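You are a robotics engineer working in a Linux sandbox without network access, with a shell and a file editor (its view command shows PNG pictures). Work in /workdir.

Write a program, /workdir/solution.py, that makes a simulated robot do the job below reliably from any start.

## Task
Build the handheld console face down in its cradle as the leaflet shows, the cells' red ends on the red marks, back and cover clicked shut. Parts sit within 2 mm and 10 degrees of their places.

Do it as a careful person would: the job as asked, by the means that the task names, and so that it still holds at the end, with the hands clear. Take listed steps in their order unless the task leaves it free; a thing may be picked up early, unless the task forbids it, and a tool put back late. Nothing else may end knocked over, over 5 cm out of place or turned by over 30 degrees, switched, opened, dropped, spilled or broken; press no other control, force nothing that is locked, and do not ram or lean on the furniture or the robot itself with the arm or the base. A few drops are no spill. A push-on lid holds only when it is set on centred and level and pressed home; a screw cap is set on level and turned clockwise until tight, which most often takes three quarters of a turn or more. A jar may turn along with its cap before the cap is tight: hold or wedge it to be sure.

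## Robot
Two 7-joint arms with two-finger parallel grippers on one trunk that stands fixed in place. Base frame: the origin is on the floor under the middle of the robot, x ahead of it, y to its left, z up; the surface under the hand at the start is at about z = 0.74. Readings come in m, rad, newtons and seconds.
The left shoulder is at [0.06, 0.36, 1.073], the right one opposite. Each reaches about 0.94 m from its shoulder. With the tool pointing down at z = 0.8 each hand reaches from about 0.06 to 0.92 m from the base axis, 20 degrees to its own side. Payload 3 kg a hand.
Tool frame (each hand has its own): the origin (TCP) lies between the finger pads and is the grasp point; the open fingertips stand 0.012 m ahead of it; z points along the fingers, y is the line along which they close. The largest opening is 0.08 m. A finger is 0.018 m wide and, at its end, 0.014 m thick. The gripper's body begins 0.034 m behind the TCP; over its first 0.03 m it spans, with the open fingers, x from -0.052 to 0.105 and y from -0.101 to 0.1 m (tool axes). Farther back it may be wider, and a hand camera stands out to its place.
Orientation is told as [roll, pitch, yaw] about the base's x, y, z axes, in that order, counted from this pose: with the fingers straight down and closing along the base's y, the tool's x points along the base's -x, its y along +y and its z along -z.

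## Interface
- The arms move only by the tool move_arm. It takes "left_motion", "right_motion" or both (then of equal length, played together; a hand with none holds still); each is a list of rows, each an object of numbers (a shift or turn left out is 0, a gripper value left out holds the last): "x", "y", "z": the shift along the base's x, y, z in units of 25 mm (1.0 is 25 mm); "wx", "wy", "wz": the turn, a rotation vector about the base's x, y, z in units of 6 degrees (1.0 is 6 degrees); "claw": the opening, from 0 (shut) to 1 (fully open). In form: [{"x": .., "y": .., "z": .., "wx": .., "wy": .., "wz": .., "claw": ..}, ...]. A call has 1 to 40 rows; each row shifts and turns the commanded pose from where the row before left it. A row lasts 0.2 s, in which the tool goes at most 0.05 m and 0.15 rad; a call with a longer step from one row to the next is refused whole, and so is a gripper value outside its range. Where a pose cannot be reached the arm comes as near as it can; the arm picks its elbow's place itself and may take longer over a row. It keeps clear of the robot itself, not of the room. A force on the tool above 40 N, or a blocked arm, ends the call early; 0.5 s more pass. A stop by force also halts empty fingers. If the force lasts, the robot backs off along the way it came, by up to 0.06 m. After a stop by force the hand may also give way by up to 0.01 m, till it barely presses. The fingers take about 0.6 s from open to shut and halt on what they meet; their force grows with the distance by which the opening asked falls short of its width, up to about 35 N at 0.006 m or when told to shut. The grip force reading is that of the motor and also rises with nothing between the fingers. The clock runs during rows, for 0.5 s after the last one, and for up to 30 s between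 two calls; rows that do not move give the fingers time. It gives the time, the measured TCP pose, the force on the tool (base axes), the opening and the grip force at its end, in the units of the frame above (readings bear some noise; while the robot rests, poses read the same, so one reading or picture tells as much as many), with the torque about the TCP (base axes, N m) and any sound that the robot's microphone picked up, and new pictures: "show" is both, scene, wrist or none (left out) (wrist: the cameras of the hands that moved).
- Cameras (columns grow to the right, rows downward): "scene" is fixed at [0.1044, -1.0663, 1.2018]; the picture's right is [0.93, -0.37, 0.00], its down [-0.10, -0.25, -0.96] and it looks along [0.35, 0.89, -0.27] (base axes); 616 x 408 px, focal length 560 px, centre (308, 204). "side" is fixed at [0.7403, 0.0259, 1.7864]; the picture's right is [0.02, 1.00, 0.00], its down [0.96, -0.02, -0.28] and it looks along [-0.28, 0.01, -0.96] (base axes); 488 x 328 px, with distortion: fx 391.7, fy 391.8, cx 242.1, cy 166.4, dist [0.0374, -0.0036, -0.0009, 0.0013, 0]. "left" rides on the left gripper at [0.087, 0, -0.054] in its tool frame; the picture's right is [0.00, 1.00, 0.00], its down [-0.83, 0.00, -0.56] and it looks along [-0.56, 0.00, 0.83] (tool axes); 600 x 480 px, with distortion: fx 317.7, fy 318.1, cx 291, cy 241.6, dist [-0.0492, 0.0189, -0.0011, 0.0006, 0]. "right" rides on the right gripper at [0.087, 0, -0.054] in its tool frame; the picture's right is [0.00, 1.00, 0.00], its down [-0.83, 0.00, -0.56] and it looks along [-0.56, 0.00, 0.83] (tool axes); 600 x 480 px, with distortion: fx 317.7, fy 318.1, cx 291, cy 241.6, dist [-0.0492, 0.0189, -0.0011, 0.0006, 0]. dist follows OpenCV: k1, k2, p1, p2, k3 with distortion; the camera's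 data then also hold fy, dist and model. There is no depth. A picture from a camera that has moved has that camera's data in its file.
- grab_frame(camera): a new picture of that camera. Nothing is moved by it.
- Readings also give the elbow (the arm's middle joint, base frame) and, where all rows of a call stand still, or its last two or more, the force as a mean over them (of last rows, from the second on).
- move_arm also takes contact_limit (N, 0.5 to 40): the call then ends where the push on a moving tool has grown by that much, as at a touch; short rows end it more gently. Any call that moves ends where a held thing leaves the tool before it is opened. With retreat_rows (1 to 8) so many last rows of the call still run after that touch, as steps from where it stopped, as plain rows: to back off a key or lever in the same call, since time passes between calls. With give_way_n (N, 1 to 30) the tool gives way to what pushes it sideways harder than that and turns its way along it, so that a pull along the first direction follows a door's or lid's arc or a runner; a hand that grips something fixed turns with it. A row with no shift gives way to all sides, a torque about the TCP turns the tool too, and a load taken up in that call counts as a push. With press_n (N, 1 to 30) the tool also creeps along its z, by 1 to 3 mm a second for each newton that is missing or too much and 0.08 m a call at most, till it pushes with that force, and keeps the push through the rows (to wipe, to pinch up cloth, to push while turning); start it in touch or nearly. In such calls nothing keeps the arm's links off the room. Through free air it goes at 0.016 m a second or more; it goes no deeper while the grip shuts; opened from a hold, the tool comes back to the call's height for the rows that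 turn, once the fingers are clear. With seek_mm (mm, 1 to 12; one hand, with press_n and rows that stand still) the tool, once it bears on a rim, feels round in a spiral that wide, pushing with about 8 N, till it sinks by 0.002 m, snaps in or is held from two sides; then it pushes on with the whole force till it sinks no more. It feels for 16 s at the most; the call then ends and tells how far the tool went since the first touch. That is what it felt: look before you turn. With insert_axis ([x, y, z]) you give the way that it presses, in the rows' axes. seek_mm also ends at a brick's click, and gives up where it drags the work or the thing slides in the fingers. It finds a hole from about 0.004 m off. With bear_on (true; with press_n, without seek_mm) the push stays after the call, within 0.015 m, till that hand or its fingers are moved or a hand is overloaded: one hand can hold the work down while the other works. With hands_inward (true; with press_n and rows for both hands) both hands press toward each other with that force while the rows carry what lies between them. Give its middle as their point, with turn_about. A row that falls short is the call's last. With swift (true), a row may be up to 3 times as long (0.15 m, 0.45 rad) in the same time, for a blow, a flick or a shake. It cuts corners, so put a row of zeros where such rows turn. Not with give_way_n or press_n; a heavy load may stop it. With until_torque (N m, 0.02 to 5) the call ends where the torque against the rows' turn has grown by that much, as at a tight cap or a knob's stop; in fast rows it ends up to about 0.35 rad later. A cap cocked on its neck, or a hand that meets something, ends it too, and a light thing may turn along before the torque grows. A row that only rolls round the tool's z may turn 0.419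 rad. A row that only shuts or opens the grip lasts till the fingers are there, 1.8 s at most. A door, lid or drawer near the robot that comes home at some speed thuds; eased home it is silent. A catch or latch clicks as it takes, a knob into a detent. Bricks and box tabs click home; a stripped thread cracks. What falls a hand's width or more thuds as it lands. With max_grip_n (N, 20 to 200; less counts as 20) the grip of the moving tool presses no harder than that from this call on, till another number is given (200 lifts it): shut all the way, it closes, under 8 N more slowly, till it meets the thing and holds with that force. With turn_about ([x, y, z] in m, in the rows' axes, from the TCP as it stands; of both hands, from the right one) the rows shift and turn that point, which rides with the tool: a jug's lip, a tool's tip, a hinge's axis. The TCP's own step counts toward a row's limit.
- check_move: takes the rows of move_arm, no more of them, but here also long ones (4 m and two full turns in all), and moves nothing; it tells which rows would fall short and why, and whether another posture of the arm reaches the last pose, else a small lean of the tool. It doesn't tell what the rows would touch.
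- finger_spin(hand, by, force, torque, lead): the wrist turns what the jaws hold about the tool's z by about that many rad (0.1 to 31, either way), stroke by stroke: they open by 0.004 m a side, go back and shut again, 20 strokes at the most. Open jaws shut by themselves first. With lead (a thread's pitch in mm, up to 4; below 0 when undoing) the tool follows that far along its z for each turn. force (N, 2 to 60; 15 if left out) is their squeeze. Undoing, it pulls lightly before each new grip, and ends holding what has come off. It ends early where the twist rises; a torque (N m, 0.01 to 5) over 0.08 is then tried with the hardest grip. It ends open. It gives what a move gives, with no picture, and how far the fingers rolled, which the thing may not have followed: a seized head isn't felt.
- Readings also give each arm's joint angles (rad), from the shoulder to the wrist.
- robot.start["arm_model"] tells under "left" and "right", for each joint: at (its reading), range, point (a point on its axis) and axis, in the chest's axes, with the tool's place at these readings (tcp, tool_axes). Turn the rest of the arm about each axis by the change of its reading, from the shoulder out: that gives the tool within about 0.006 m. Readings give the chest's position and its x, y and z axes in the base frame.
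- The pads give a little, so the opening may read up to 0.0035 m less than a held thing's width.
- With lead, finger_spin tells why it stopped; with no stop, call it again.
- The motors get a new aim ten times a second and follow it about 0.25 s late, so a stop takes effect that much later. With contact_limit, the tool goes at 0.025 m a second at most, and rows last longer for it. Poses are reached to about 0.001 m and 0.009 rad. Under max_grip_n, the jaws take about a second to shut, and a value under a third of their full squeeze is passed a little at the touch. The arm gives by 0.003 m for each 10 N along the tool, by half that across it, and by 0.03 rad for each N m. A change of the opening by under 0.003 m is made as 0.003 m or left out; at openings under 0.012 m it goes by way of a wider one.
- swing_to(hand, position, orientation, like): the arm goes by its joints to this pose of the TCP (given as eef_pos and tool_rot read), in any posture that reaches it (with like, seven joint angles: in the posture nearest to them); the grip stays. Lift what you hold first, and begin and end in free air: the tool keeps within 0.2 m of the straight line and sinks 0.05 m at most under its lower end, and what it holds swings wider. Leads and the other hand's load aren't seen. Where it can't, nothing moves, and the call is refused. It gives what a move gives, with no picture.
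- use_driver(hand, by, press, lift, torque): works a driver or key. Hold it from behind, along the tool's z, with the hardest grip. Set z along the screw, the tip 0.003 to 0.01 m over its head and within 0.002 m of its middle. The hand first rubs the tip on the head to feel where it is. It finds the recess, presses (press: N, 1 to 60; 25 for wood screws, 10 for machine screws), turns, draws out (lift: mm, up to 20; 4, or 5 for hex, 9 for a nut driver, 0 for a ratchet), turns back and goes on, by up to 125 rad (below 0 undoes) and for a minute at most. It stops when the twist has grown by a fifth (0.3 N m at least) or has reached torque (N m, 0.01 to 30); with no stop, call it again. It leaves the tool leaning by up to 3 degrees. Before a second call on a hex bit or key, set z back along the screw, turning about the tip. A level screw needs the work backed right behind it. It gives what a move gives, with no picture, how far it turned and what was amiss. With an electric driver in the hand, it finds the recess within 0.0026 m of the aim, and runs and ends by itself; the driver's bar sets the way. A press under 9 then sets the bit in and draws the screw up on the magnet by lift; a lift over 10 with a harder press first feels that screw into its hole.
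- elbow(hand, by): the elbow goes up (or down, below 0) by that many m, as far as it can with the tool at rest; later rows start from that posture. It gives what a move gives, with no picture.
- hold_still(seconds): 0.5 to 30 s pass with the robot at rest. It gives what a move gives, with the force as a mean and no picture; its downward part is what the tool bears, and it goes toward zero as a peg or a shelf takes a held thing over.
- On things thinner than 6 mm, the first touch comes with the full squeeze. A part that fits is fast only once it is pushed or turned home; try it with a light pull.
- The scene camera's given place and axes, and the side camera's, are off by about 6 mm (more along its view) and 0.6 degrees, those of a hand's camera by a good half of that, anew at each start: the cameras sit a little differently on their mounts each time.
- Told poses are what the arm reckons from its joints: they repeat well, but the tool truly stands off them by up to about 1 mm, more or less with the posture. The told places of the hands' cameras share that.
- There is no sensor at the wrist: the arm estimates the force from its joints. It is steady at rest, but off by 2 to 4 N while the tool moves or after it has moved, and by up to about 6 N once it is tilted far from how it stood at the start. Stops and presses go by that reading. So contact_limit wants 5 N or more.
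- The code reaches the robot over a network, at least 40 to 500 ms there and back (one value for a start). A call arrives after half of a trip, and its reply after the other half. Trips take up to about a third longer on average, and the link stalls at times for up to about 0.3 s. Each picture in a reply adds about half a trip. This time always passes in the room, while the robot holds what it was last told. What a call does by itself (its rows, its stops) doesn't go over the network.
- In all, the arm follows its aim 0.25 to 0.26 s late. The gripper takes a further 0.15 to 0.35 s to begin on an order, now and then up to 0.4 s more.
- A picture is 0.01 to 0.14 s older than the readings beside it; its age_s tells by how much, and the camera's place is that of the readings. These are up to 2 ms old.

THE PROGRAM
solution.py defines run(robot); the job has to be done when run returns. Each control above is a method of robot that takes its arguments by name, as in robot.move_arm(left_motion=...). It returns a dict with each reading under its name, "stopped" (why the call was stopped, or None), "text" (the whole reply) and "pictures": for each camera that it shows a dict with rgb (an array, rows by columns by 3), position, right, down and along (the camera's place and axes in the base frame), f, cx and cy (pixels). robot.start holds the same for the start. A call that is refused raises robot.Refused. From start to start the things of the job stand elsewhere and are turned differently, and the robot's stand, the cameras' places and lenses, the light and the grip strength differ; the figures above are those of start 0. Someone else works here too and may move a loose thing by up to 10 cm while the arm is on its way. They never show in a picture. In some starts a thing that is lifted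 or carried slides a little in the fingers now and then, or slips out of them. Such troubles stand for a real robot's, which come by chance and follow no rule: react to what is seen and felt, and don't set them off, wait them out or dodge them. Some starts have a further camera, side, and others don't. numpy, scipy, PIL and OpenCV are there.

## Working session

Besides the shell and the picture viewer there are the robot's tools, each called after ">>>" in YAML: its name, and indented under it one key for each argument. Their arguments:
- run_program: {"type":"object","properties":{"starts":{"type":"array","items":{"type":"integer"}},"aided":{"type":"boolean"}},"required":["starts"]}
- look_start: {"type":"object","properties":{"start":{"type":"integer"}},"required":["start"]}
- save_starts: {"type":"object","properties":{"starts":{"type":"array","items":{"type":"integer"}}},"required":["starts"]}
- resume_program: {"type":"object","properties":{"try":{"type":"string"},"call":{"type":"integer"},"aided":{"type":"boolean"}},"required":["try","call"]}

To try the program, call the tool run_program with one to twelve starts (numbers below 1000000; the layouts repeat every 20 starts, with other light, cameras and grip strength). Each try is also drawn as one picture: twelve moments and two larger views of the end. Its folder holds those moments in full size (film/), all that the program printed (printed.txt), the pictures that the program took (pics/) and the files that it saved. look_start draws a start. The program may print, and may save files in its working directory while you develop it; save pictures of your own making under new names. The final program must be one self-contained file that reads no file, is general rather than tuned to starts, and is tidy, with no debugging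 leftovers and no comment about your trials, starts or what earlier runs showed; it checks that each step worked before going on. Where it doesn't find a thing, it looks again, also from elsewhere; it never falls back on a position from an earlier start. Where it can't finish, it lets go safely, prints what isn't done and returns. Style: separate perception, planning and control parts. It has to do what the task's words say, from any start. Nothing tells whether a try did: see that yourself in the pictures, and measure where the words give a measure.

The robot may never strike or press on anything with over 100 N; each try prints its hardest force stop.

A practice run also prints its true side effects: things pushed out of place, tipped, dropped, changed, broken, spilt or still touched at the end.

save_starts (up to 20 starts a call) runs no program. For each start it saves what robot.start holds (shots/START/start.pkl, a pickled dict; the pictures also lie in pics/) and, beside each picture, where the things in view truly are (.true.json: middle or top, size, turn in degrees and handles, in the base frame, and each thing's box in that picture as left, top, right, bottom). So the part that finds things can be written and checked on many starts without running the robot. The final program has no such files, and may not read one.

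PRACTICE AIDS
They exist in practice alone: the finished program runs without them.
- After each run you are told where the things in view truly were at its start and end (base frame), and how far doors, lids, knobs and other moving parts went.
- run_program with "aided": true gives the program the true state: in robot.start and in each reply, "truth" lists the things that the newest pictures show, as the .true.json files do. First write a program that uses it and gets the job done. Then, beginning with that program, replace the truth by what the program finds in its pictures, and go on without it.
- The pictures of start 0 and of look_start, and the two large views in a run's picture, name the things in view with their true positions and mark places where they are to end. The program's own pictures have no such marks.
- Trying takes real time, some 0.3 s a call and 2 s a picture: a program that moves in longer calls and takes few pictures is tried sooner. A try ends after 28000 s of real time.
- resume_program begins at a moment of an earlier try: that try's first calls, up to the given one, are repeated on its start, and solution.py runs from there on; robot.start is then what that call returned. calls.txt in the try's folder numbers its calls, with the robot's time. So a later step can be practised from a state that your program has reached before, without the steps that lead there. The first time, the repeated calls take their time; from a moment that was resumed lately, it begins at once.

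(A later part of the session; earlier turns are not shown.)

```bash
cd /workdir; sed -n 1760,2160p solution.py
```

```text
            poses = viewpoints(side, self.crew.site(), arm.aim, carry(self.bench.cradle, 5 * EZ), distance, 6, 0.4)
            views = [self.crew.view_from(pose) for pose in poses]
            shell, arm.mount, support = shell_and_mount(views, self.bench.cradle, LENS)
            if support > 0.3:
                arm.mat_colour = mat_colour(views[0], shell)
                error = self.feel_board(self.clear_place([side])) - BOARD - shell[2, 3]
                shell, arm.mount = calibrate(views, FRONT_SHELL, shifted(shell, error * EZ), shifted(arm.mount, -error * EZ),
                                             (3, 3, 2, 2), 0.01)
                return shell
        raise Setback('the front shell could not be measured')

    def feel_board(self, place):
        """The height of the board at a place, felt with shut fingertips."""
        arm = self.crew.arm
        hand = hand_pose(place + TIP * EZ)
        hand = hand @ turn(EZ, swing(arm.side, hand) / 2)
        self.crew.go(shifted(hand, 55 * EZ))
        arm.grip(0)
        arm.move(shifted(hand, 4 * EZ), step=8, rest=3)
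        free = arm.force[2]
        arm.move(shifted(hand, -1 * EZ), step=0.35, gain=0)
        pressed = any(arm.bear_down(2) > free + 4 for _ in range(3))
        height = arm.pose[2, 3] - TIP
        arm.move(shifted(hand, 55 * EZ), step=15)
        if not pressed:
            raise Setback('the board was not felt')
        return height

    def look_down(self, place, distance, screens=()):
        """A picture of a place from above, or None if no arm can take one."""
        for pose in self.crew.viewpoints(place, distance, 1):
            view = self.crew.view_from(pose)
            self.bench.note(view, screens)
            return view
        return None

    def clear_place(self, sides):
        """A place on the board with nothing round it."""
        side = self.crew.arm.side
        for room in (40, 40, 35, 30, 25, 25):
            place = free_places(self.bench, sides, self.bench.cradle[:3, 3])[0]
            if self.look_down(place, 190) and all(solid.distance(place + 3 * EZ) > room for solid in self.bench.boxes):
                self.crew.use(side)
                return place
        raise Setback('the board has no free place')

    def survey(self):
        """Looks over the whole bench from above."""
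        self.overview, self.emptied = [], []
        for side in self.crew.sides():
            arm = self.crew.use(side)
            for x, y in ((-130, 100), (60, 100), (60, 300), (-130, 300)):
                target = carry(self.bench.cradle, (x, y * np.sign(SHOULDER[side][1]), BOARD))
                for pose in viewpoints(side, self.crew.site(), arm.aim, target, 290, 1):
                    self.overview.append(self.crew.view_from(pose))
                    self.bench.note(self.overview[-1])

    def leads(self, part):
        """The places where the last survey showed something like the part, the likeliest first."""
        places = []
        for spot in sorted(sum((self.bench.spots(view, part) for view in self.overview), []), key=lambda s: s.doubt):
            if spot.doubt < 1.5 and all(apart(spot.middle, place) > 20 for place in places + self.emptied):
                places.append(spot.middle)
        return places[:4]

    def find(self, part, place, expected, strayed, wary):
        """The part's pose. It is sought at its likely place first, then ever more closely all over the bench.

        A part that may have strayed is sought in the console too, where less of it shows. A wary search takes more pictures.
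        """
        for count, least in ((3 + 2 * wary, 0.45), (5, 0.43), (6, 0.35)):
            mistaken = []
            places = [place] * (place is not None) + [carry(self.bench.shell, 12 * EZ)] * strayed + self.leads(part)
            for number, there in enumerate(places):
                sighting = self.examine(part, there, None if number else expected, count, mistaken, strayed)
                if sighting and sighting.support + 0.1 * sighting.worth + 0.11 * self.bench.on_console(sighting.pose[:3, 3]) > least:
                    return self.bench.rested(part, sighting.pose)
            self.survey()
            strayed = True
        raise DeadEnd(f'the {part.name} was not found')

    def home_in(self, part, place, near_console, mistaken):
        """A picture from over what looks most like the part near a place, and its spot in it; or None."""
        for _ in range(3):
            top = self.look_down(place, 160 + part.shape.radius)
            spots = [spot for spot in (self.bench.spots(top, part, near_console) if top else [])
                     if spot.doubt < 1.3 + 0.5 * near_console and all(apart(spot.middle, other) > 12 for other in mistaken)]
            spots = [spot for spot in spots if apart(spot.middle, place) < 140]
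            if not spots:
                return None
            spot = min(spots, key=lambda s: s.doubt + apart(s.middle, place) / 200)
            step, place = apart(spot.middle, place), spot.middle
            if step < 25:
                break
        return top, spot

    def examine(self, part, place, expected, count, mistaken, strayed):
        """The best sighting, from so many sides, of what looks most like the part near a place; or None."""
        radius = part.shape.radius
        near_console = strayed and self.bench.off_console(place) < radius + 15
        found = self.home_in(part, place, near_console, mistaken)
        if not found:
            return None
        top, spot = found
        place, arm = spot.middle, self.crew.arm
        mistaken.append(place)
        poses = self.crew.viewpoints(place, 110 + radius, count + near_console)
        views, spots = ([top], [spot]) if self.crew.arm is arm else ([], [])
        for pose in poses[len(views):]:
            views.append(self.crew.view_from(pose))
            spots.append(self.bench.spot_at(views[-1], part, place, near_console))
        if not any(spots):
            return None
        sighting = locate(views, spots, part, place, self.bench.blockers(place, radius), expected, near_console)[0]
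        self.bench.note(top, part.shape.placed(sighting.pose))
        return sighting

    def close_pair(self, hand, solids=()):
        """Two pictures taken with the hand turned as at this pose, the second from just over it."""
        site, side = self.crew.site(solids), self.crew.arm.side

        def lifted(pose):
            return shifted(pose, max(0, 4 - site.headroom(pose)) * EZ)

        near = lifted(hand)
        options = [lifted(near @ frame(step)) for step in ((-55, 0, -15), (-30, 0, -40), (0, 0, -60), (20, 0, -30))]
        far = next((pose for pose in options if in_reach(side, pose) and gap_between(pose, near)[0] < 90), near)
        return [self.crew.view_from(far, solids), self.crew.view_from(near, solids)]

    def look_at_seat(self, part, least):
        """The pose of the part if it shows in or just over its seat with at least so much support, or else None."""
        seat = self.bench.shell @ part.seat
        poses = self.crew.viewpoints(carry(seat, part.size[2] * EZ), 115 + part.shape.radius, 3)
        views = [self.crew.view_from(pose, part.shape.placed(shifted(seat, 15 * EZ))) for pose in poses]
        self.bench.follow_shell(views, part.shape.placed(seat))
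        seat = self.bench.shell @ part.seat
        _, support, pose = sighting_near(views, part, seat, self.bench.blockers(seat[:3, 3], part.shape.radius))
        marked = not part.marks or marks_shown(views, part, pose) > 0.3
        return pose if support > least and marked and colours_shown(views[0], part, pose) > 0.55 else None


# ======================================================================
# Control: the job.
# ======================================================================

TABLE_HEIGHT = 740.0


class Fitter:
    """Gets one part into its seat. `place` and `expected` tell where and how it should be lying."""

    def __init__(self, scout, part):
        self.scout, self.crew, self.bench, self.part = scout, scout.crew, scout.bench, part
        self.place = self.expected = None
        self.moves = self.presses = 0
        self.clicked, self.failed, self.tilts, self.dragged_to = False, [], [], []

    def step(self):
        """Looks where the part is and does the next thing that it needs; tells whether it needs no more."""
        pose = self.look()
        self.expect(pose)
        lodges = self.part.lodges
        if self.is_seated(pose):
            return True
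        if self.is_over_seat(pose, 5, 10, 50) and self.moves and (self.presses < 2 or self.clicked):
            self.press(pose, home=lodges and self.is_over_seat(pose, 2, 1.2 * lodges + 1.6, 9))
            return False
        transfer = self.plan(pose)
        if transfer:
            self.carry_out(pose, transfer)
        else:
            self.drag(pose)
        return False

    def expect(self, pose):
        self.place, self.expected = carry(pose, self.part.middle), pose

    def look(self):
        """The part's pose. If it was put into its seat, or fell near that, it is sought there first."""
        put_in = self.expected is not None and self.is_over_seat(self.expected, 3, 10, 15)
        fell_near = self.expected is None and self.moves and apart(self.place, carry(self.bench.shell, self.part.seat[:3, 3])) < 25
        pose = self.scout.look_at_seat(self.part, 0.3 if put_in else 0.43) if put_in or fell_near else None
        if pose is None:
            pose = self.scout.find(self.part, self.place, self.expected, self.moves > 0, bool(self.failed))
        return pose

    def is_over_seat(self, pose, across, height, angle):
        """Whether the part at this pose is within so much of its seat."""
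        seat = self.bench.shell @ self.part.seat
        x, y, z = carry(pose, self.part.middle) - carry(seat, self.part.middle)
        return np.hypot(x, y) < across and -3 < z < height and self.part.angle_between(seat, pose) < angle

    def is_seated(self, pose):
        """A click tells better than a picture that a part is right down; so does a press on one that seemed proud."""
        if self.part.lodges:
            return self.clicked and self.is_over_seat(pose, 2, 1.4 if self.presses < 2 else 3, 9)
        return self.is_over_seat(pose, 1.8, 1.4 if self.presses else 0.9, 8)

    def plan(self, pose):
        """The best transfer that the arm can follow, or None."""
        bench, part = self.bench, self.part
        leeway, lean = 1.5 + 2 * max(0, self.moves - 1), 30 if self.moves and part.shape.radius > 30 else 5

        def places():
            return free_places(bench, SHOULDER, self.place, part.shape.radius)

        rounds = [(bench.boxes, 2.5 + min(2, len(self.failed)), False), (bench.boxes, 1.0, False),
                  (bench.boxes, 0.8, True), ([], 1.0, False), ([], 0.3, True)]
        for boxes, margin, rescue in rounds[2 * (len(self.failed) % 3 == 2):]:
            planner = Planner(bench, part, pose, self.crew.arm.side, boxes, margin, self.failed, self.tilts)
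            transfers = planner.rescues(places()[0]) if rescue else planner.transfers(places, leeway, lean)
            for transfer in (t for t in islice(transfers, 20) if not is_obstructed(bench, part, t)):
                arm = self.crew.use(transfer.side)
                take, put = pose @ transfer.grasp, bench.shell @ transfer.goal @ transfer.grasp
                over = [shifted(hand, 40 * EZ) for hand in (take, put)]
                if arm.can_follow([over[0], take, *over, shifted(put, transfer.drop * EZ)]):
                    return transfer
        return None

    def carry_out(self, pose, transfer):
        part, lying = self.part, self.part.shape.placed(pose)
        if transfer.seats:
            views = self.scout.close_pair(shifted(self.bench.shell @ transfer.goal @ transfer.grasp, transfer.drop * EZ), lying)
            if not self.bench.follow_shell(views, lying) and not self.bench.on_console(self.place):
                raise Setback('the console is not seen in its cradle')
        else:
            self.scout.look_down(carry(self.bench.shell @ transfer.goal, part.middle), 160 + part.shape.radius, lying)
            if is_obstructed(self.bench, part, transfer):
                raise Setback('the place is taken')
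        self.crew.use(transfer.side)
        self.failed.append(pose @ transfer.grasp)
        pose, held = self.take(pose, transfer)
        self.failed = []
        try:
            held, first_seen = self.lift(transfer.hold, held)
            self.put(transfer, held, first_seen)
        except Setback:
            self.put_back(pose, transfer.hold, held)
            raise

    def take(self, pose, transfer):
        """Closes the fingers on the part; gives the pose in which it lay and its pose in the hand."""
        arm, part, hold = self.crew.arm, self.part, transfer.hold
        views = self.scout.close_pair(pose @ transfer.grasp, part.shape.placed(pose))
        pose, support = pose_beside(views, part, pose, self.bench.blockers(self.place, part.shape.radius))
        if support < 0.22:
            self.expected = None
            raise Setback('the part is not where it was')
        hand = pose @ transfer.grasp
        self.descend(hand, transfer.opening)
        held = shifted(inverse(transfer.grasp), carry(inverse(arm.pose), hand[:3, 3]) * (1, 0, 1))
        arm.grip(hold.closing, max_grip_n=GRIP_FORCE)
        if not -4.5 < arm.opening - hold.width < 1.5:
            arm.let_go(max(transfer.opening, arm.opening + 4))
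            raise Setback('the fingers did not close on the part')
        self.scout.emptied.append(self.place)
        self.moves, self.presses, self.clicked = self.moves + 1, 0, False
        return pose, held

    def descend(self, hand, opening):
        """Lowers the fingers round the part. If their tips are to graze the bench, the last stretch is crept."""
        arm = self.crew.arm
        grazes = self.part.soft and carry(hand, TIP * EZ)[2] < self.bench.ground(self.place) + 0.5
        landing = shifted(hand, 2 * grazes * EZ)
        arm.move(shifted(hand, (arm.aim[2, 3] - hand[2, 3]) * EZ), opening=opening, rest=4)
        if not arm.move(landing, step=2, contact_limit=TOUCH_FORCE):
            raise Setback('the fingers met something on their way down')
        arm.settle(landing, np.zeros(3), (0.9, 0.35))
        if grazes:
            arm.move(hand, step=0.35, contact_limit=TOUCH_FORCE)

    def route_with(self, held, end):
        return self.crew.route(self.crew.arm.aim, end, self.crew.arm.opening, carry(held, self.part.skin[::3]))

    def carry_along(self, hold, route, step):
        if not self.crew.arm.move(*route, step=step, look=True) or self.crew.arm.has_lost(hold.width):
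            raise Setback('the part did not get where it should')

    def lift(self, hold, held):
        """Lifts the part; gives its pose in the hand, and how that looks to the check for sliding."""
        arm = self.crew.arm
        self.carry_along(hold, [shifted(arm.aim, 18 * EZ)], 6)
        view = arm.view()
        seen, support = as_gripped(view, self.part, hold, held)
        held = seen if support > 0.1 else held
        return held, as_carried(view, self.part, hold, held)[0]

    def check_hold(self, hold, held, first_seen):
        view = self.crew.arm.view()
        seen, support = as_carried(view, self.part, hold, held)
        if support < 0.1 or shift_of(self.part, first_seen, seen) > 0.87 or shift_of(self.part, held, seen) > 1.4:
            raise Setback('the part has slid in the fingers')

    def put(self, transfer, held, first_seen):
        """Brings the held part to its goal and lets go of it."""
        arm, part, hold, goal = self.crew.arm, self.part, transfer.hold, self.bench.shell @ transfer.goal
        site, hand, lodges = Site(self.bench.fixed(), goal[:3, 3]), goal @ inverse(held), transfer.seats * part.lodges
        drop = max(lodges, 1.5 * bool(lodges) - release_room(site, hand, hold))
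        entry = max(drop, 0.3 - site.fine.room(carry(goal, part.skin)))
        self.carry_along(hold, self.route_with(held, shifted(hand, (entry + 5) * EZ)), 25)
        if transfer.seats:
            self.check_hold(hold, held, first_seen)
            arm.settle(shifted(hand, entry * EZ), held[:3, 3], (0.25, 0.4))
            self.check_hold(hold, held, first_seen)
        if entry > drop + 0.5 or not transfer.seats:
            arm.move(shifted(hand, drop * EZ), step=1.5, contact_limit=TOUCH_FORCE)
        if transfer.seats and arm.pose[2, 3] > hand[2, 3] + drop + 2:
            raise Setback('the part did not go in')
        self.expect(goal)
        self.tilts.append(tilt_of(self.part.upright(goal)))
        arm.let_go(released(hold))

    def put_back(self, pose, hold, held):
        """Sets the part down where it lay, or on the board if that was in the console; or notes where it fell."""
        arm, part = self.crew.arm, self.part
        if not arm.has_lost(hold.width):
            if self.bench.on_console(pose[:3, 3]):
                pose = set_on(part, pose, free_places(self.bench, [arm.side], self.place, part.shape.radius)[0])
            hand = pose @ inverse(held)
            if not arm.move(*self.route_with(held, shifted(hand, 14 * EZ)), step=25) and not arm.has_lost(hold.width):
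                arm.move(*self.route_with(held, shifted(hand, 14 * EZ)), step=25)
        if arm.has_lost(hold.width):
            x, y, _ = place = carry(arm.pose @ held, part.middle)
            self.place, self.expected = np.array([x, y, self.bench.ground(place) + part.middle[2]]), None
        else:
            arm.move(shifted(arm.aim, (hand[2, 3] - arm.aim[2, 3]) * EZ), step=1.5, contact_limit=TOUCH_FORCE)
            self.expect(arm.pose @ held)
            arm.let_go(released(hold))

    def touch(self, pose, hand, depth):
        """Lowers shut fingertips on the part, at most so far under the hand's pose; gives the force read in free air."""
        arm, top = self.crew.arm, carry(pose, self.part.shape.hull)[:, 2].max()
        self.crew.go(shifted(hand, (top + 16 + TIP - hand[2, 3]) * EZ), self.part.shape.placed(pose))
        arm.grip(0)
        arm.rise(-10, step=3)
        free = arm.force[2]
        arm.move(shifted(hand, -depth * EZ), step=1.5, contact_limit=TOUCH_FORCE)
        return free

    def draw_along(self, shift):
        """Moves the touched part by the friction of the fingertips."""
        arm = self.crew.arm
        if arm.reply['stopped']:
            arm.bear_down(1.3)
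        arm.move(shifted(arm.aim, shift), step=2, contact_limit=2 * TOUCH_FORCE)

    def drag(self, pose):
        """Draws a part that the fingers cannot get round towards more room."""
        shifts = [shift for shift in open_ways(self.bench, self.part, pose)
                  if all(apart(self.place + shift, place) > 6 for place in self.dragged_to)]
        self.failed = []
        for side, hand, shift in islice(draggings(self.bench, self.part, pose, shifts), 10):
            if self.crew.use(side).can_follow([shifted(hand, 40 * EZ), hand, shifted(hand, shift)]):
                self.dragged_to.append(self.place + shift)
                self.touch(pose, hand, 2)
                self.draw_along(shift)
                self.crew.arm.rise(30)
                self.expect(shifted(pose, shift))
                self.moves, self.presses = self.moves + 1, 0
                return
        raise Setback('the fingers cannot get at the part')

    def press(self, pose, home):
        """Touches the part down, drawing it over its seat if it stays up. To get it home, pushes till it clicks."""
        part, seat = self.part, self.bench.shell @ self.part.seat
        side, hand, room = pressing(self.bench, part, self.crew.sides())
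        arm = self.crew.use(side)
        self.presses += 1
        clicks, push = arm.clicks, 0.0
        free = self.touch(pose, hand, min(room, 1.5))
        if home or arm.clicks > clicks:
            for _ in range(9):
                push = arm.bear_down(min(2.5, 0.3 * (HARDEST_PRESS - push))) - free
                if push > (12 if self.clicked or arm.clicks > clicks else HARDEST_PRESS - 3):
                    break
        elif arm.pose[2, 3] > hand[2, 3] + 1.2:
            self.draw_along((carry(seat, part.crown * EZ) - carry(pose, part.crown * EZ)) * (1, 1, 0))
        self.clicked |= arm.clicks > clicks
        arm.rise(30)
        self.expect(seat)


def run(robot):
    crew, parts = Crew(robot, TABLE_HEIGHT), kit()
    scout, seated = Scout(crew), crew.bench.seated
    try:
        crew.persist(scout.get_bearings, 3, 'find the bench')
        for part in parts:
            crew.persist(Fitter(scout, part).step, 24, f'seat the {part.name}')
            seated.append(part)
        print('The console is built.')
    except DeadEnd as dead_end:
        print(f'Stopped: {dead_end}. Not fitted: {", ".join(part.name for part in parts[len(seated):])}.')
    crew.stand_clear()
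```

```bash
cd /workdir; awk 'length>130{print FILENAME": "FNR": "length}' solution.py; grep -n "dev\b\|truth\|open(\|imwrite\|log(" solution.py | head; python3 -m pyflakes solution.py 2>&1 | head
```

```text
solution.py: 831: 133
solution.py: 1369: 136
solution.py: 1389: 136
solution.py: 1835: 133
solution.py: 1940: 131
439:# The rays on which materials lie in log(R/G), log(B/G), with the board's mat as the origin.
529:        a, b = (np.clip(np.rint(np.log(image[..., k] / image[..., 1]) * 100 + 250), 0, 500).astype(int) for k in (0, 2))
872:            ratios, cut = np.log(np.sort(sides) / np.sort(part.size)[1:]), near_blind[outline[:, 1], outline[:, 0]]
927:    return (weights * np.log(1 + (misses / (0.04 * part.shape.radius + 0.4)) ** 2)).mean(-1)
python3.13: No module named pyflakes
```

>>> run_program:
  starts: [117,118,119,120,121,122,123,124,125,126,127,128]

```text
start 117: the program ran to its end; ended at 1182 s after 490 calls; force stops 0; side effects: none; picture: runs/048_start117/film.png
truly, at the start (base frame, m): cross key middle [0.506, -0.028, 0.759], turned 140.0 degrees; round key middle [0.465, 0.309, 0.759], turned -32.0 degrees; round key middle [0.459, 0.279, 0.759], turned 55.0 degrees; start key strip middle [0.509, -0.21, 0.759], turned -57.0 degrees; shoulder key middle [0.512, 0.124, 0.759], turned -46.0 degrees; shoulder key middle [0.435, -0.275, 0.744], turned 175.0 degrees; rubber pad middle [0.622, -0.089, 0.764], turned -90.0 degrees; rubber pad middle [0.622, -0.189, 0.764], turned -90.0 degrees; screen module middle [0.707, -0.099, 0.764], turned -90.0 degrees; loudspeaker middle [0.623, -0.265, 0.758], turned 52.0 degrees; circuit board middle [0.592, 0.321, 0.767], turned -90.0 degrees; back shell middle [0.697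, 0.321, 0.765], turned -90.0 degrees; penlight cell middle [0.496, 0.266, 0.766], turned -90.0 degrees; penlight cell middle [0.496, 0.176, 0.766], turned -90.0 degrees; cell cover middle [0.473, 0.365, 0.763], turned 167.0 degrees; front shell middle [0.637, 0.091, 0.77], turned -90.0 degrees
truly, at the end (base frame, m): cross key middle [0.641, 0.037, 0.763], turned -180.0 degrees; shoulder key middle [0.676, 0.037, 0.768], turned -90.0 degrees; shoulder key middle [0.676, 0.145, 0.768], turned -89.0 degrees; rubber pad middle [0.642, 0.037, 0.77], turned -88.0 degrees; rubber pad middle [0.642, 0.145, 0.77], turned -88.0 degrees; screen module middle [0.646, 0.091, 0.766], turned -90.0 degrees; loudspeaker middle [0.613, 0.146, 0.767], turned 80.0 degrees; circuit board middle [0.638, 0.091, 0.778], turned -90.0 degrees; back shell middle [0.638, 0.091, 0.786], turned -90.0 degrees; penlight cell middle [0.629, 0.091, 0.793], turned 90.0 degrees; penlight cell middle [0.647, 0.091, 0.793], turned -89.0 degrees; cell cover middle [0.638, 0.091, 0.795], turned 90.0 degrees; patch lead middle [0.505, -0.475, 0.743]; patch lead middle [0.505, 0.583, 0.743]; patch lead middle [0.505, -0.406, 0.743]; patch lead middle [0.506, 0.651, 0.743]
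The console is built.

start 118: the program ran to its end; ended at 1331 s after 553 calls; force stops 0; side effects: none; picture: runs/048_start118/film.png
truly, at the start (base frame, m): cross key middle [0.445, -0.191, 0.752], turned -2.0 degrees; round key middle [0.565, -0.127, 0.759], turned -167.0 degrees; round key middle [0.466, -0.264, 0.759], turned 93.0 degrees; start key strip middle [0.526, -0.222, 0.759], turned 149.0 degrees; shoulder key middle [0.438, -0.079, 0.748], turned 173.0 degrees; shoulder key middle [0.534, -0.259, 0.759], turned -33.0 degrees; rubber pad middle [0.622, -0.089, 0.764], turned -90.0 degrees; rubber pad middle [0.622, -0.189, 0.764], turned -90.0 degrees; screen module middle [0.707, -0.099, 0.764], turned -90.0 degrees; loudspeaker middle [0.65, -0.286, 0.748], turned 171.0 degrees; circuit board middle [0.592, 0.321, 0.767], turned -90.0 degrees; back shell middle [0.736, 0.409, 0.765], turned 58.0 degrees; penlight cell middle [0.496, 0.266, 0.766], turned -90.0 degrees; penlight cell middle [0.496, 0.176, 0.766], turned -90.0 degrees; cell cover middle [0.443, 0.448, 0.756], turned -126.0 degrees; patch lead middle [0.505, -0.406, 0.743]
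truly, at the end (base frame, m): cross key middle [0.641, 0.038, 0.763], turned 0.0 degrees; start key strip middle [0.61, 0.091, 0.763], turned 90.0 degrees; shoulder key middle [0.676, 0.038, 0.768], turned -90.0 degrees; shoulder key middle [0.675, 0.146, 0.768], turned -90.0 degrees; rubber pad middle [0.642, 0.038, 0.77], turned -88.0 degrees; rubber pad middle [0.642, 0.145, 0.77], turned -88.0 degrees; screen module middle [0.645, 0.092, 0.766], turned -90.0 degrees; loudspeaker middle [0.613, 0.146, 0.767], turned -72.0 degrees; circuit board middle [0.637, 0.092, 0.778], turned -89.0 degrees; back shell middle [0.637, 0.091, 0.786], turned -90.0 degrees; penlight cell middle [0.629, 0.091, 0.793], turned 90.0 degrees; cell cover middle [0.637, 0.091, 0.795], turned -90.0 degrees; patch lead middle [0.505, -0.475, 0.743]; patch lead middle [0.505, 0.583, 0.743]; patch lead middle [0.505, -0.406, 0.743]; patch lead middle [0.506, 0.651, 0.743]
The console is built.

start 119: the program ran to its end; ended at 1189 s after 516 calls; force stops 0; side effects: none; picture: runs/048_start119/film.png
truly, at the start (base frame, m): cross key middle [0.481, -0.192, 0.759], turned -146.0 degrees; round key middle [0.467, 0.064, 0.759], turned 150.0 degrees; round key middle [0.563, -0.166, 0.759], turned -40.0 degrees; start key strip middle [0.568, -0.059, 0.759], turned -118.0 degrees; shoulder key middle [0.579, -0.275, 0.759], turned -3.0 degrees; shoulder key middle [0.512, -0.364, 0.759], turned 88.0 degrees; rubber pad middle [0.622, -0.239, 0.764], turned -90.0 degrees; rubber pad middle [0.622, -0.339, 0.764], turned -90.0 degrees; screen module middle [0.707, -0.249, 0.764], turned -90.0 degrees; loudspeaker middle [0.617, -0.174, 0.758], turned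 -154.0 degrees; circuit board middle [0.592, 0.171, 0.767], turned -90.0 degrees; back shell middle [0.697, 0.171, 0.765], turned -90.0 degrees; penlight cell middle [0.496, 0.116, 0.766], turned -90.0 degrees; penlight cell middle [0.496, 0.026, 0.766], turned -90.0 degrees; cell cover middle [0.451, 0.281, 0.762], turned 138.0 degrees; handheld project board middle [0.607, -0.059, 0.754], turned -90.0 degrees
truly, at the end (base frame, m): cross key middle [0.642, -0.114, 0.763], turned -180.0 degrees; start key strip middle [0.611, -0.06, 0.763], turned -90.0 degrees; shoulder key middle [0.676, -0.005, 0.768], turned -90.0 degrees; shoulder key middle [0.676, -0.113, 0.768], turned -90.0 degrees; rubber pad middle [0.642, -0.113, 0.77], turned -88.0 degrees; rubber pad middle [0.642, -0.005, 0.77], turned -88.0 degrees; screen module middle [0.645, -0.06, 0.766], turned -90.0 degrees; loudspeaker middle [0.613, -0.005, 0.767], turned -134.0 degrees; circuit board middle [0.638, -0.06, 0.778], turned -90.0 degrees; back shell middle [0.638, -0.059, 0.786], turned -90.0 degrees; penlight cell middle [0.647, -0.059, 0.793], turned -90.0 degrees; penlight cell middle [0.629, -0.059, 0.793], turned 90.0 degrees; cell cover middle [0.638, -0.059, 0.795], turned 90.0 degrees; patch lead middle [0.506, 0.501, 0.743]; patch lead middle [0.505, -0.556, 0.743]; patch lead middle [0.505, 0.433, 0.743]
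The console is built.

start 120: the program ran to its end; ended at 1187 s after 471 calls; force stops 0; side effects: none; picture: runs/048_start120/film.png
truly, at the start (base frame, m): cross key middle [0.542, 0.172, 0.759], turned 98.0 degrees; round key middle [0.536, 0.009, 0.759], turned 164.0 degrees; round key middle [0.586, -0.245, 0.759], turned -174.0 degrees; start key strip middle [0.465, -0.06, 0.759], turned 94.0 degrees; shoulder key middle [0.534, -0.268, 0.759], turned -109.0 degrees; shoulder key middle [0.616, -0.293, 0.745], turned -167.0 degrees; rubber pad middle [0.622, -0.089, 0.764], turned -90.0 degrees; rubber pad middle [0.622, -0.189, 0.764], turned -90.0 degrees; screen module middle [0.707, -0.099, 0.764], turned -90.0 degrees; loudspeaker middle [0.715, -0.25, 0.758], turned -80.0 degrees; circuit board middle [0.592, 0.321, 0.767], turned -90.0 degrees; back shell middle [0.697, 0.321, 0.765], turned -90.0 degrees; penlight cell middle [0.496, 0.266, 0.766], turned -90.0 degrees; penlight cell middle [0.496, 0.176, 0.766], turned -90.0 degrees; cell cover middle [0.485, 0.432, 0.763], turned 68.0 degrees; phono plug middle [0.598, -0.385, 0.746], turned -90.0 degrees
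truly, at the end (base frame, m): cross key middle [0.642, 0.036, 0.763], turned 90.0 degrees; start key strip middle [0.611, 0.09, 0.763], turned 91.0 degrees; shoulder key middle [0.676, 0.036, 0.768], turned -90.0 degrees; shoulder key middle [0.676, 0.145, 0.768], turned -90.0 degrees; rubber pad middle [0.642, 0.037, 0.77], turned -88.0 degrees; rubber pad middle [0.642, 0.145, 0.77], turned -89.0 degrees; screen module middle [0.646, 0.09, 0.766], turned -90.0 degrees; loudspeaker middle [0.613, 0.145, 0.767], turned -48.0 degrees; circuit board middle [0.638, 0.091, 0.778], turned -90.0 degrees; back shell middle [0.638, 0.09, 0.786], turned -90.0 degrees; penlight cell middle [0.629, 0.09, 0.793], turned 90.0 degrees; penlight cell middle [0.647, 0.091, 0.793], turned -90.0 degrees; cell cover middle [0.638, 0.09, 0.795], turned 90.0 degrees; patch lead middle [0.505, -0.475, 0.743]; patch lead middle [0.505, 0.583, 0.743]; patch lead middle [0.505, -0.406, 0.743]
The console is built.

start 121: the program ran to its end; ended at 1472 s after 606 calls; force stops 1, the hardest at 40 N; side effects: none; picture: runs/048_start121/film.png
truly, at the start (base frame, m): cross key middle [0.512, -0.396, 0.759], turned -168.0 degrees; round key middle [0.616, -0.04, 0.759], turned 13.0 degrees; round key middle [0.571, -0.392, 0.759], turned 82.0 degrees; start key strip middle [0.607, -0.149, 0.759], turned 141.0 degrees; shoulder key middle [0.599, -0.104, 0.759], turned 80.0 degrees; shoulder key middle [0.57, -0.304, 0.759], turned 51.0 degrees; rubber pad middle [0.672, -0.239, 0.764], turned -90.0 degrees; rubber pad middle [0.672, -0.339, 0.764], turned -90.0 degrees; screen module middle [0.757, -0.249, 0.764], turned -90.0 degrees; loudspeaker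 middle [0.831, -0.359, 0.744], turned 104.0 degrees; circuit board middle [0.642, 0.171, 0.767], turned -90.0 degrees; back shell middle [0.779, 0.232, 0.765], turned 13.0 degrees; penlight cell middle [0.546, 0.116, 0.766], turned -90.0 degrees; penlight cell middle [0.546, 0.026, 0.766], turned -90.0 degrees; cell cover middle [0.517, 0.274, 0.763], turned -117.0 degrees; handheld project board middle [0.657, -0.059, 0.754], turned -90.0 degrees
truly, at the end (base frame, m): cross key middle [0.692, -0.114, 0.763], turned 180.0 degrees; round key middle [0.686, -0.013, 0.763], turned 111.0 degrees; start key strip middle [0.661, -0.059, 0.763], turned 90.0 degrees; shoulder key middle [0.726, -0.005, 0.768], turned -90.0 degrees; shoulder key middle [0.726, -0.114, 0.768], turned -90.0 degrees; rubber pad middle [0.692, -0.114, 0.77], turned -89.0 degrees; rubber pad middle [0.692, -0.006, 0.77], turned -88.0 degrees; screen module middle [0.696, -0.06, 0.766], turned -90.0 degrees; loudspeaker middle [0.663, -0.004, 0.767], turned -135.0 degrees; circuit board middle [0.688, -0.06, 0.778], turned -90.0 degrees; back shell middle [0.688, -0.06, 0.786], turned -90.0 degrees; penlight cell middle [0.697, -0.06, 0.793], turned -91.0 degrees; penlight cell middle [0.679, -0.06, 0.793], turned 90.0 degrees; cell cover middle [0.688, -0.06, 0.795], turned -90.0 degrees; patch lead middle [0.556, 0.501, 0.743]; patch lead middle [0.555, -0.556, 0.743]
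The console is built.

start 122: the program ran to its end; ended at 1444 s after 569 calls; force stops 0; side effects: none; picture: runs/048_start122/film.png
truly, at the start (base frame, m): cross key middle [0.676, -0.242, 0.745], turned -102.0 degrees; round key middle [0.54, -0.051, 0.745], turned -125.0 degrees; round key middle [0.582, 0.177, 0.759], turned 89.0 degrees; start key strip middle [0.56, -0.185, 0.759], turned -1.0 degrees; shoulder key middle [0.647, 0.107, 0.759], turned -154.0 degrees; shoulder key middle [0.639, -0.188, 0.759], turned -50.0 degrees; rubber pad middle [0.722, -0.039, 0.764], turned -90.0 degrees; rubber pad middle [0.722, -0.139, 0.764], turned -90.0 degrees; screen module middle [0.807, -0.049, 0.764], turned -90.0 degrees; loudspeaker middle [0.859, -0.094, 0.758], turned -139.0 degrees; circuit board middle [0.692, 0.371, 0.767], turned -90.0 degrees; back shell middle [0.825, 0.454, 0.765], turned 81.0 degrees; penlight cell middle [0.596, 0.316, 0.766], turned -90.0 degrees; penlight cell middle [0.596, 0.226, 0.766], turned -90.0 degrees; cell cover middle [0.561, 0.424, 0.763], turned 63.0 degrees; handheld project board middle [0.707, 0.141, 0.754], turned -90.0 degrees
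truly, at the end (base frame, m): cross key middle [0.741, 0.087, 0.763], turned -90.0 degrees; start key strip middle [0.71, 0.14, 0.763], turned 90.0 degrees; shoulder key middle [0.775, 0.195, 0.768], turned -90.0 degrees; shoulder key middle [0.775, 0.087, 0.768], turned -90.0 degrees; rubber pad middle [0.741, 0.087, 0.77], turned -89.0 degrees; rubber pad middle [0.741, 0.195, 0.77], turned -88.0 degrees; screen module middle [0.745, 0.14, 0.766], turned -90.0 degrees; circuit board middle [0.737, 0.141, 0.778], turned -90.0 degrees; back shell middle [0.737, 0.141, 0.786], turned -90.0 degrees; penlight cell middle [0.728, 0.141, 0.793], turned 90.0 degrees; penlight cell middle [0.746, 0.141, 0.793], turned -90.0 degrees; cell cover middle [0.737, 0.141, 0.795], turned 90.0 degrees; patch lead middle [0.606, -0.425, 0.743]; patch lead middle [0.605, 0.633, 0.743]; patch lead middle [0.605, -0.356, 0.743]; monitor plug middle [0.701, -0.447, 0.746], turned -90.0 degrees
The console is built.

start 123: the program ran to its end; ended at 1427 s after 549 calls; force stops 0; side effects: none; picture: runs/048_start123/film.png
truly, at the start (base frame, m): cross key middle [0.511, 0.033, 0.759], turned -160.0 degrees; round key middle [0.542, -0.067, 0.759], turned 14.0 degrees; round key middle [0.391, 0.249, 0.746], turned 143.0 degrees; start key strip middle [0.392, -0.285, 0.744], turned 85.0 degrees; shoulder key middle [0.391, -0.166, 0.753], turned -171.0 degrees; shoulder key middle [0.455, -0.333, 0.745], turned 0.0 degrees; rubber pad middle [0.572, -0.139, 0.764], turned -90.0 degrees; rubber pad middle [0.572, -0.239, 0.764], turned -90.0 degrees; screen module middle [0.657, -0.149, 0.764], turned -90.0 degrees; loudspeaker middle [0.703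, -0.259, 0.758], turned 7.0 degrees; circuit board middle [0.542, 0.271, 0.767], turned -90.0 degrees; back shell middle [0.663, 0.369, 0.765], turned 95.0 degrees; penlight cell middle [0.446, 0.216, 0.766], turned -90.0 degrees; penlight cell middle [0.446, 0.126, 0.766], turned -90.0 degrees; cell cover middle [0.406, 0.385, 0.757], turned 56.0 degrees; handheld leaflet middle [0.82, 0.029, 0.873], turned -90.0 degrees
truly, at the end (base frame, m): cross key middle [0.592, -0.013, 0.763], turned -90.0 degrees; round key middle [0.585, 0.087, 0.763], turned -167.0 degrees; start key strip middle [0.561, 0.041, 0.763], turned 90.0 degrees; shoulder key middle [0.626, -0.013, 0.768], turned -91.0 degrees; shoulder key middle [0.626, 0.095, 0.768], turned -90.0 degrees; rubber pad middle [0.592, -0.013, 0.77], turned -89.0 degrees; rubber pad middle [0.592, 0.095, 0.77], turned -90.0 degrees; screen module middle [0.595, 0.041, 0.766], turned -90.0 degrees; loudspeaker middle [0.563, 0.095, 0.767], turned 40.0 degrees; circuit board middle [0.587, 0.041, 0.778], turned -90.0 degrees; back shell middle [0.588, 0.041, 0.786], turned -90.0 degrees; penlight cell middle [0.579, 0.041, 0.793], turned 90.0 degrees; penlight cell middle [0.597, 0.041, 0.793], turned -89.0 degrees; cell cover middle [0.588, 0.041, 0.795], turned 90.0 degrees; patch lead middle [0.455, 0.533, 0.743]; patch lead middle [0.455, -0.525, 0.743]
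The console is built.

start 124: the program ran to its end; ended at 1167 s after 489 calls; force stops 0; side effects: none; picture: runs/048_start124/film.png
truly, at the start (base frame, m): cross key middle [0.462, -0.036, 0.759], turned 87.0 degrees; round key middle [0.544, -0.139, 0.759], turned 67.0 degrees; round key middle [0.499, -0.144, 0.759], turned 165.0 degrees; start key strip middle [0.604, -0.141, 0.759], turned 162.0 degrees; shoulder key middle [0.57, -0.397, 0.745], turned 148.0 degrees; shoulder key middle [0.524, -0.244, 0.759], turned 94.0 degrees; rubber pad middle [0.622, -0.189, 0.764], turned -90.0 degrees; rubber pad middle [0.622, -0.289, 0.764], turned -90.0 degrees; screen module middle [0.707, -0.199, 0.764], turned -90.0 degrees; loudspeaker middle [0.697, -0.355, 0.758], turned 104.0 degrees; circuit board middle [0.592, 0.221, 0.767], turned -90.0 degrees; back shell middle [0.697, 0.221, 0.765], turned -90.0 degrees; penlight cell middle [0.496, 0.166, 0.766], turned -90.0 degrees; penlight cell middle [0.496, 0.076, 0.766], turned -90.0 degrees; cell cover middle [0.588, 0.356, 0.761], turned 166.0 degrees; front shell middle [0.637, -0.009, 0.77], turned -90.0 degrees
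truly, at the end (base frame, m): cross key middle [0.641, -0.063, 0.763], turned 90.0 degrees; start key strip middle [0.611, -0.009, 0.763], turned 90.0 degrees; shoulder key middle [0.676, -0.062, 0.768], turned -90.0 degrees; shoulder key middle [0.676, 0.046, 0.768], turned -90.0 degrees; rubber pad middle [0.641, -0.062, 0.77], turned -89.0 degrees; rubber pad middle [0.642, 0.046, 0.77], turned -89.0 degrees; screen module middle [0.646, -0.008, 0.766], turned -90.0 degrees; loudspeaker middle [0.613, 0.047, 0.767], turned 115.0 degrees; circuit board middle [0.638, -0.008, 0.778], turned -90.0 degrees; back shell middle [0.637, -0.009, 0.786], turned -90.0 degrees; penlight cell middle [0.629, -0.009, 0.793], turned 90.0 degrees; penlight cell middle [0.646, -0.009, 0.793], turned -90.0 degrees; cell cover middle [0.637, -0.009, 0.795], turned 90.0 degrees; patch lead middle [0.505, 0.483, 0.743]; patch lead middle [0.505, -0.506, 0.743]; patch lead middle [0.506, 0.551, 0.743]
The console is built.

start 125: the program ran to its end; ended at 1276 s after 555 calls; force stops 0; side effects: none; picture: runs/048_start125/film.png
truly, at the start (base frame, m): cross key middle [0.404, -0.097, 0.759], turned -27.0 degrees; round key middle [0.424, -0.168, 0.759], turned -1.0 degrees; round key middle [0.501, -0.003, 0.759], turned 59.0 degrees; start key strip middle [0.467, -0.389, 0.745], turned 116.0 degrees; shoulder key middle [0.508, 0.115, 0.759], turned -2.0 degrees; shoulder key middle [0.467, -0.097, 0.759], turned 93.0 degrees; rubber pad middle [0.572, -0.189, 0.764], turned -90.0 degrees; rubber pad middle [0.572, -0.289, 0.764], turned -90.0 degrees; screen module middle [0.657, -0.199, 0.764], turned -90.0 degrees; loudspeaker middle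 [0.69, -0.111, 0.758], turned -167.0 degrees; circuit board middle [0.542, 0.221, 0.767], turned -90.0 degrees; back shell middle [0.647, 0.221, 0.765], turned -90.0 degrees; penlight cell middle [0.446, 0.166, 0.766], turned -90.0 degrees; penlight cell middle [0.446, 0.076, 0.766], turned -90.0 degrees; cell cover middle [0.42, 0.348, 0.761], turned -29.0 degrees; phono plug middle [0.549, -0.485, 0.746], turned -90.0 degrees
truly, at the end (base frame, m): cross key middle [0.591, -0.063, 0.763], turned 0.0 degrees; start key strip middle [0.56, -0.008, 0.763], turned 90.0 degrees; shoulder key middle [0.626, 0.045, 0.768], turned -90.0 degrees; shoulder key middle [0.626, -0.063, 0.768], turned -90.0 degrees; rubber pad middle [0.591, -0.063, 0.77], turned -88.0 degrees; rubber pad middle [0.592, 0.046, 0.77], turned -89.0 degrees; screen module middle [0.595, -0.009, 0.766], turned -90.0 degrees; loudspeaker middle [0.563, 0.047, 0.767], turned -145.0 degrees; circuit board middle [0.587, -0.009, 0.778], turned -90.0 degrees; back shell middle [0.587, -0.009, 0.786], turned -90.0 degrees; penlight cell middle [0.578, -0.009, 0.793], turned 90.0 degrees; penlight cell middle [0.597, -0.009, 0.793], turned -90.0 degrees; cell cover middle [0.587, -0.009, 0.795], turned -90.0 degrees; patch lead middle [0.455, -0.506, 0.743]; patch lead middle [0.455, 0.483, 0.743]; patch lead middle [0.456, 0.551, 0.743]
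The console is built.

start 126: the program ran to its end; ended at 1462 s after 575 calls; force stops 0; side effects: none; picture: runs/048_start126/film.png
truly, at the start (base frame, m): cross key middle [0.405, -0.055, 0.759], turned 115.0 degrees; round key middle [0.475, 0.189, 0.759], turned -98.0 degrees; round key middle [0.45, 0.114, 0.759], turned -173.0 degrees; start key strip middle [0.51, 0.026, 0.759], turned 132.0 degrees; shoulder key middle [0.477, -0.186, 0.759], turned -123.0 degrees; shoulder key middle [0.477, -0.289, 0.745], turned -178.0 degrees; rubber pad middle [0.572, -0.089, 0.764], turned -90.0 degrees; rubber pad middle [0.572, -0.189, 0.764], turned -90.0 degrees; screen module middle [0.657, -0.099, 0.764], turned -90.0 degrees; loudspeaker middle [0.737, -0.238, 0.748], turned -104.0 degrees; circuit board middle [0.542, 0.321, 0.767], turned -90.0 degrees; back shell middle [0.647, 0.321, 0.765], turned -90.0 degrees; penlight cell middle [0.446, 0.266, 0.766], turned -90.0 degrees; penlight cell middle [0.446, 0.176, 0.766], turned -90.0 degrees; cell cover middle [0.485, 0.45, 0.763], turned -137.0 degrees; phono plug middle [0.549, -0.385, 0.746], turned -90.0 degrees
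truly, at the end (base frame, m): cross key middle [0.592, 0.036, 0.763], turned 90.0 degrees; round key middle [0.598, 0.153, 0.763], turned -124.0 degrees; round key middle [0.586, 0.137, 0.763], turned 172.0 degrees; start key strip middle [0.561, 0.09, 0.763], turned 89.0 degrees; shoulder key middle [0.626, 0.037, 0.768], turned -89.0 degrees; shoulder key middle [0.626, 0.145, 0.768], turned -90.0 degrees; rubber pad middle [0.591, 0.036, 0.77], turned -89.0 degrees; rubber pad middle [0.592, 0.144, 0.77], turned -89.0 degrees; screen module middle [0.595, 0.091, 0.766], turned -90.0 degrees; circuit board middle [0.587, 0.091, 0.778], turned -90.0 degrees; back shell middle [0.588, 0.091, 0.786], turned -90.0 degrees; penlight cell middle [0.597, 0.091, 0.793], turned -90.0 degrees; penlight cell middle [0.579, 0.091, 0.793], turned 90.0 degrees; cell cover middle [0.588, 0.091, 0.795], turned -90.0 degrees; patch lead middle [0.456, -0.475, 0.743]; patch lead middle [0.455, 0.583, 0.743]
The console is built.

start 127: the program ran to its end; ended at 1422 s after 513 calls; force stops 0; side effects: none; picture: runs/048_start127/film.png
truly, at the start (base frame, m): cross key middle [0.589, 0.017, 0.759], turned 103.0 degrees; round key middle [0.514, -0.072, 0.759], turned -157.0 degrees; round key middle [0.597, 0.089, 0.759], turned -21.0 degrees; start key strip middle [0.549, -0.383, 0.744], turned -168.0 degrees; shoulder key middle [0.602, -0.124, 0.759], turned 9.0 degrees; shoulder key middle [0.513, -0.332, 0.759], turned 41.0 degrees; rubber pad middle [0.672, -0.189, 0.764], turned -90.0 degrees; rubber pad middle [0.672, -0.289, 0.764], turned -90.0 degrees; screen module middle [0.757, -0.199, 0.764], turned -90.0 degrees; loudspeaker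 middle [0.765, 0.012, 0.758], turned -77.0 degrees; circuit board middle [0.642, 0.221, 0.767], turned -90.0 degrees; back shell middle [0.775, 0.308, 0.765], turned -7.0 degrees; penlight cell middle [0.546, 0.166, 0.766], turned -90.0 degrees; penlight cell middle [0.546, 0.076, 0.766], turned -90.0 degrees; cell cover middle [0.515, 0.251, 0.763], turned -148.0 degrees; front shell middle [0.687, -0.009, 0.77], turned -90.0 degrees
truly, at the end (base frame, m): cross key middle [0.692, -0.063, 0.763], turned 90.0 degrees; round key middle [0.698, 0.053, 0.763], turned -148.0 degrees; round key middle [0.685, 0.037, 0.763], turned -32.0 degrees; shoulder key middle [0.727, -0.062, 0.768], turned -90.0 degrees; rubber pad middle [0.692, -0.062, 0.77], turned -89.0 degrees; rubber pad middle [0.691, 0.046, 0.77], turned -88.0 degrees; screen module middle [0.696, -0.008, 0.766], turned -90.0 degrees; loudspeaker middle [0.663, 0.046, 0.767], turned -69.0 degrees; circuit board middle [0.687, -0.009, 0.778], turned -90.0 degrees; back shell middle [0.687, -0.009, 0.786], turned -90.0 degrees; penlight cell middle [0.679, -0.009, 0.793], turned 90.0 degrees; penlight cell middle [0.696, -0.009, 0.793], turned -89.0 degrees; cell cover middle [0.687, -0.009, 0.795], turned -90.0 degrees; patch lead middle [0.555, -0.506, 0.743]; patch lead middle [0.555, 0.483, 0.743]; patch lead middle [0.556, 0.551, 0.743]
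The console is built.

start 128: the program ran to its end; ended at 1445 s after 575 calls; force stops 0; side effects: none; picture: runs/048_start128/film.png
truly, at the start (base frame, m): cross key middle [0.443, -0.073, 0.751], turned -87.0 degrees; round key middle [0.565, 0.132, 0.759], turned -105.0 degrees; round key middle [0.528, -0.02, 0.759], turned 158.0 degrees; start key strip middle [0.48, -0.331, 0.744], turned -41.0 degrees; shoulder key middle [0.428, 0.137, 0.745], turned -82.0 degrees; shoulder key middle [0.585, -0.18, 0.759], turned -172.0 degrees; rubber pad middle [0.622, -0.139, 0.764], turned -90.0 degrees; rubber pad middle [0.622, -0.239, 0.764], turned -90.0 degrees; screen module middle [0.707, -0.149, 0.764], turned -90.0 degrees; loudspeaker middle [0.72, -0.296, 0.758], turned 81.0 degrees; circuit board middle [0.592, 0.271, 0.767], turned -90.0 degrees; back shell middle [0.706, 0.362, 0.765], turned 104.0 degrees; penlight cell middle [0.496, 0.216, 0.766], turned -90.0 degrees; penlight cell middle [0.496, 0.126, 0.766], turned -90.0 degrees; cell cover middle [0.579, 0.41, 0.759], turned -7.0 degrees; handheld project board middle [0.607, 0.041, 0.754], turned -90.0 degrees
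truly, at the end (base frame, m): shoulder key middle [0.676, -0.014, 0.768], turned -90.0 degrees; shoulder key middle [0.675, 0.095, 0.768], turned -90.0 degrees; rubber pad middle [0.641, -0.013, 0.77], turned -89.0 degrees; rubber pad middle [0.641, 0.095, 0.77], turned -88.0 degrees; screen module middle [0.645, 0.041, 0.766], turned -90.0 degrees; circuit board middle [0.637, 0.041, 0.778], turned -90.0 degrees; back shell middle [0.637, 0.041, 0.786], turned -90.0 degrees; penlight cell middle [0.628, 0.041, 0.793], turned 90.0 degrees; penlight cell middle [0.646, 0.041, 0.793], turned -90.0 degrees; cell cover middle [0.637, 0.041, 0.795], turned -90.0 degrees; patch lead middle [0.505, 0.533, 0.743]; patch lead middle [0.506, -0.525, 0.743]; patch lead middle [0.505, -0.456, 0.743]; patch lead middle [0.506, 0.601, 0.743]; power plug middle [0.599, 0.512, 0.746], turned -90.0 degrees; monitor plug middle [0.601, -0.505, 0.746], turned -90.0 degrees
The console is built.
```

View /workdir/runs/048_start121/film.png

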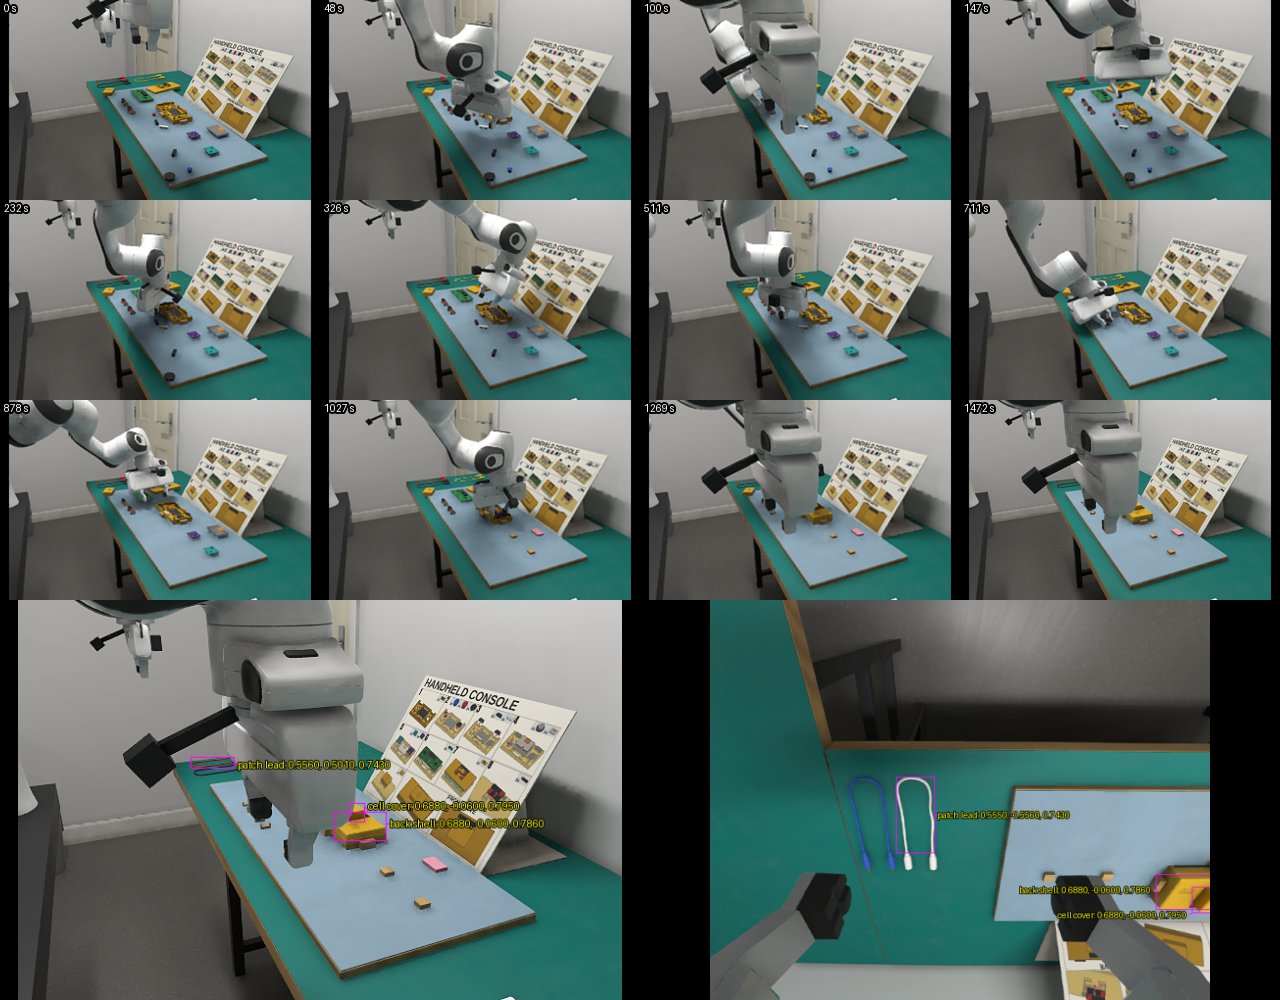

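```bash
cd /workdir; cp solution.py /tmp/solution_048.py; ls runs/048_start121; head -5 runs/048_start121/calls.txt | cut -c1-300; grep -n -i "force\|stopped\|left the" runs/048_start121/calls.txt | cut -c1-260 | head -20
```

```text
calls.txt
film
film.png
pics
printed.txt
solution.py
1 3.2 s move_arm
2 5.8 s move_arm
3 9.0 s move_arm
4 15.1 s move_arm
5 18.5 s move_arm
```

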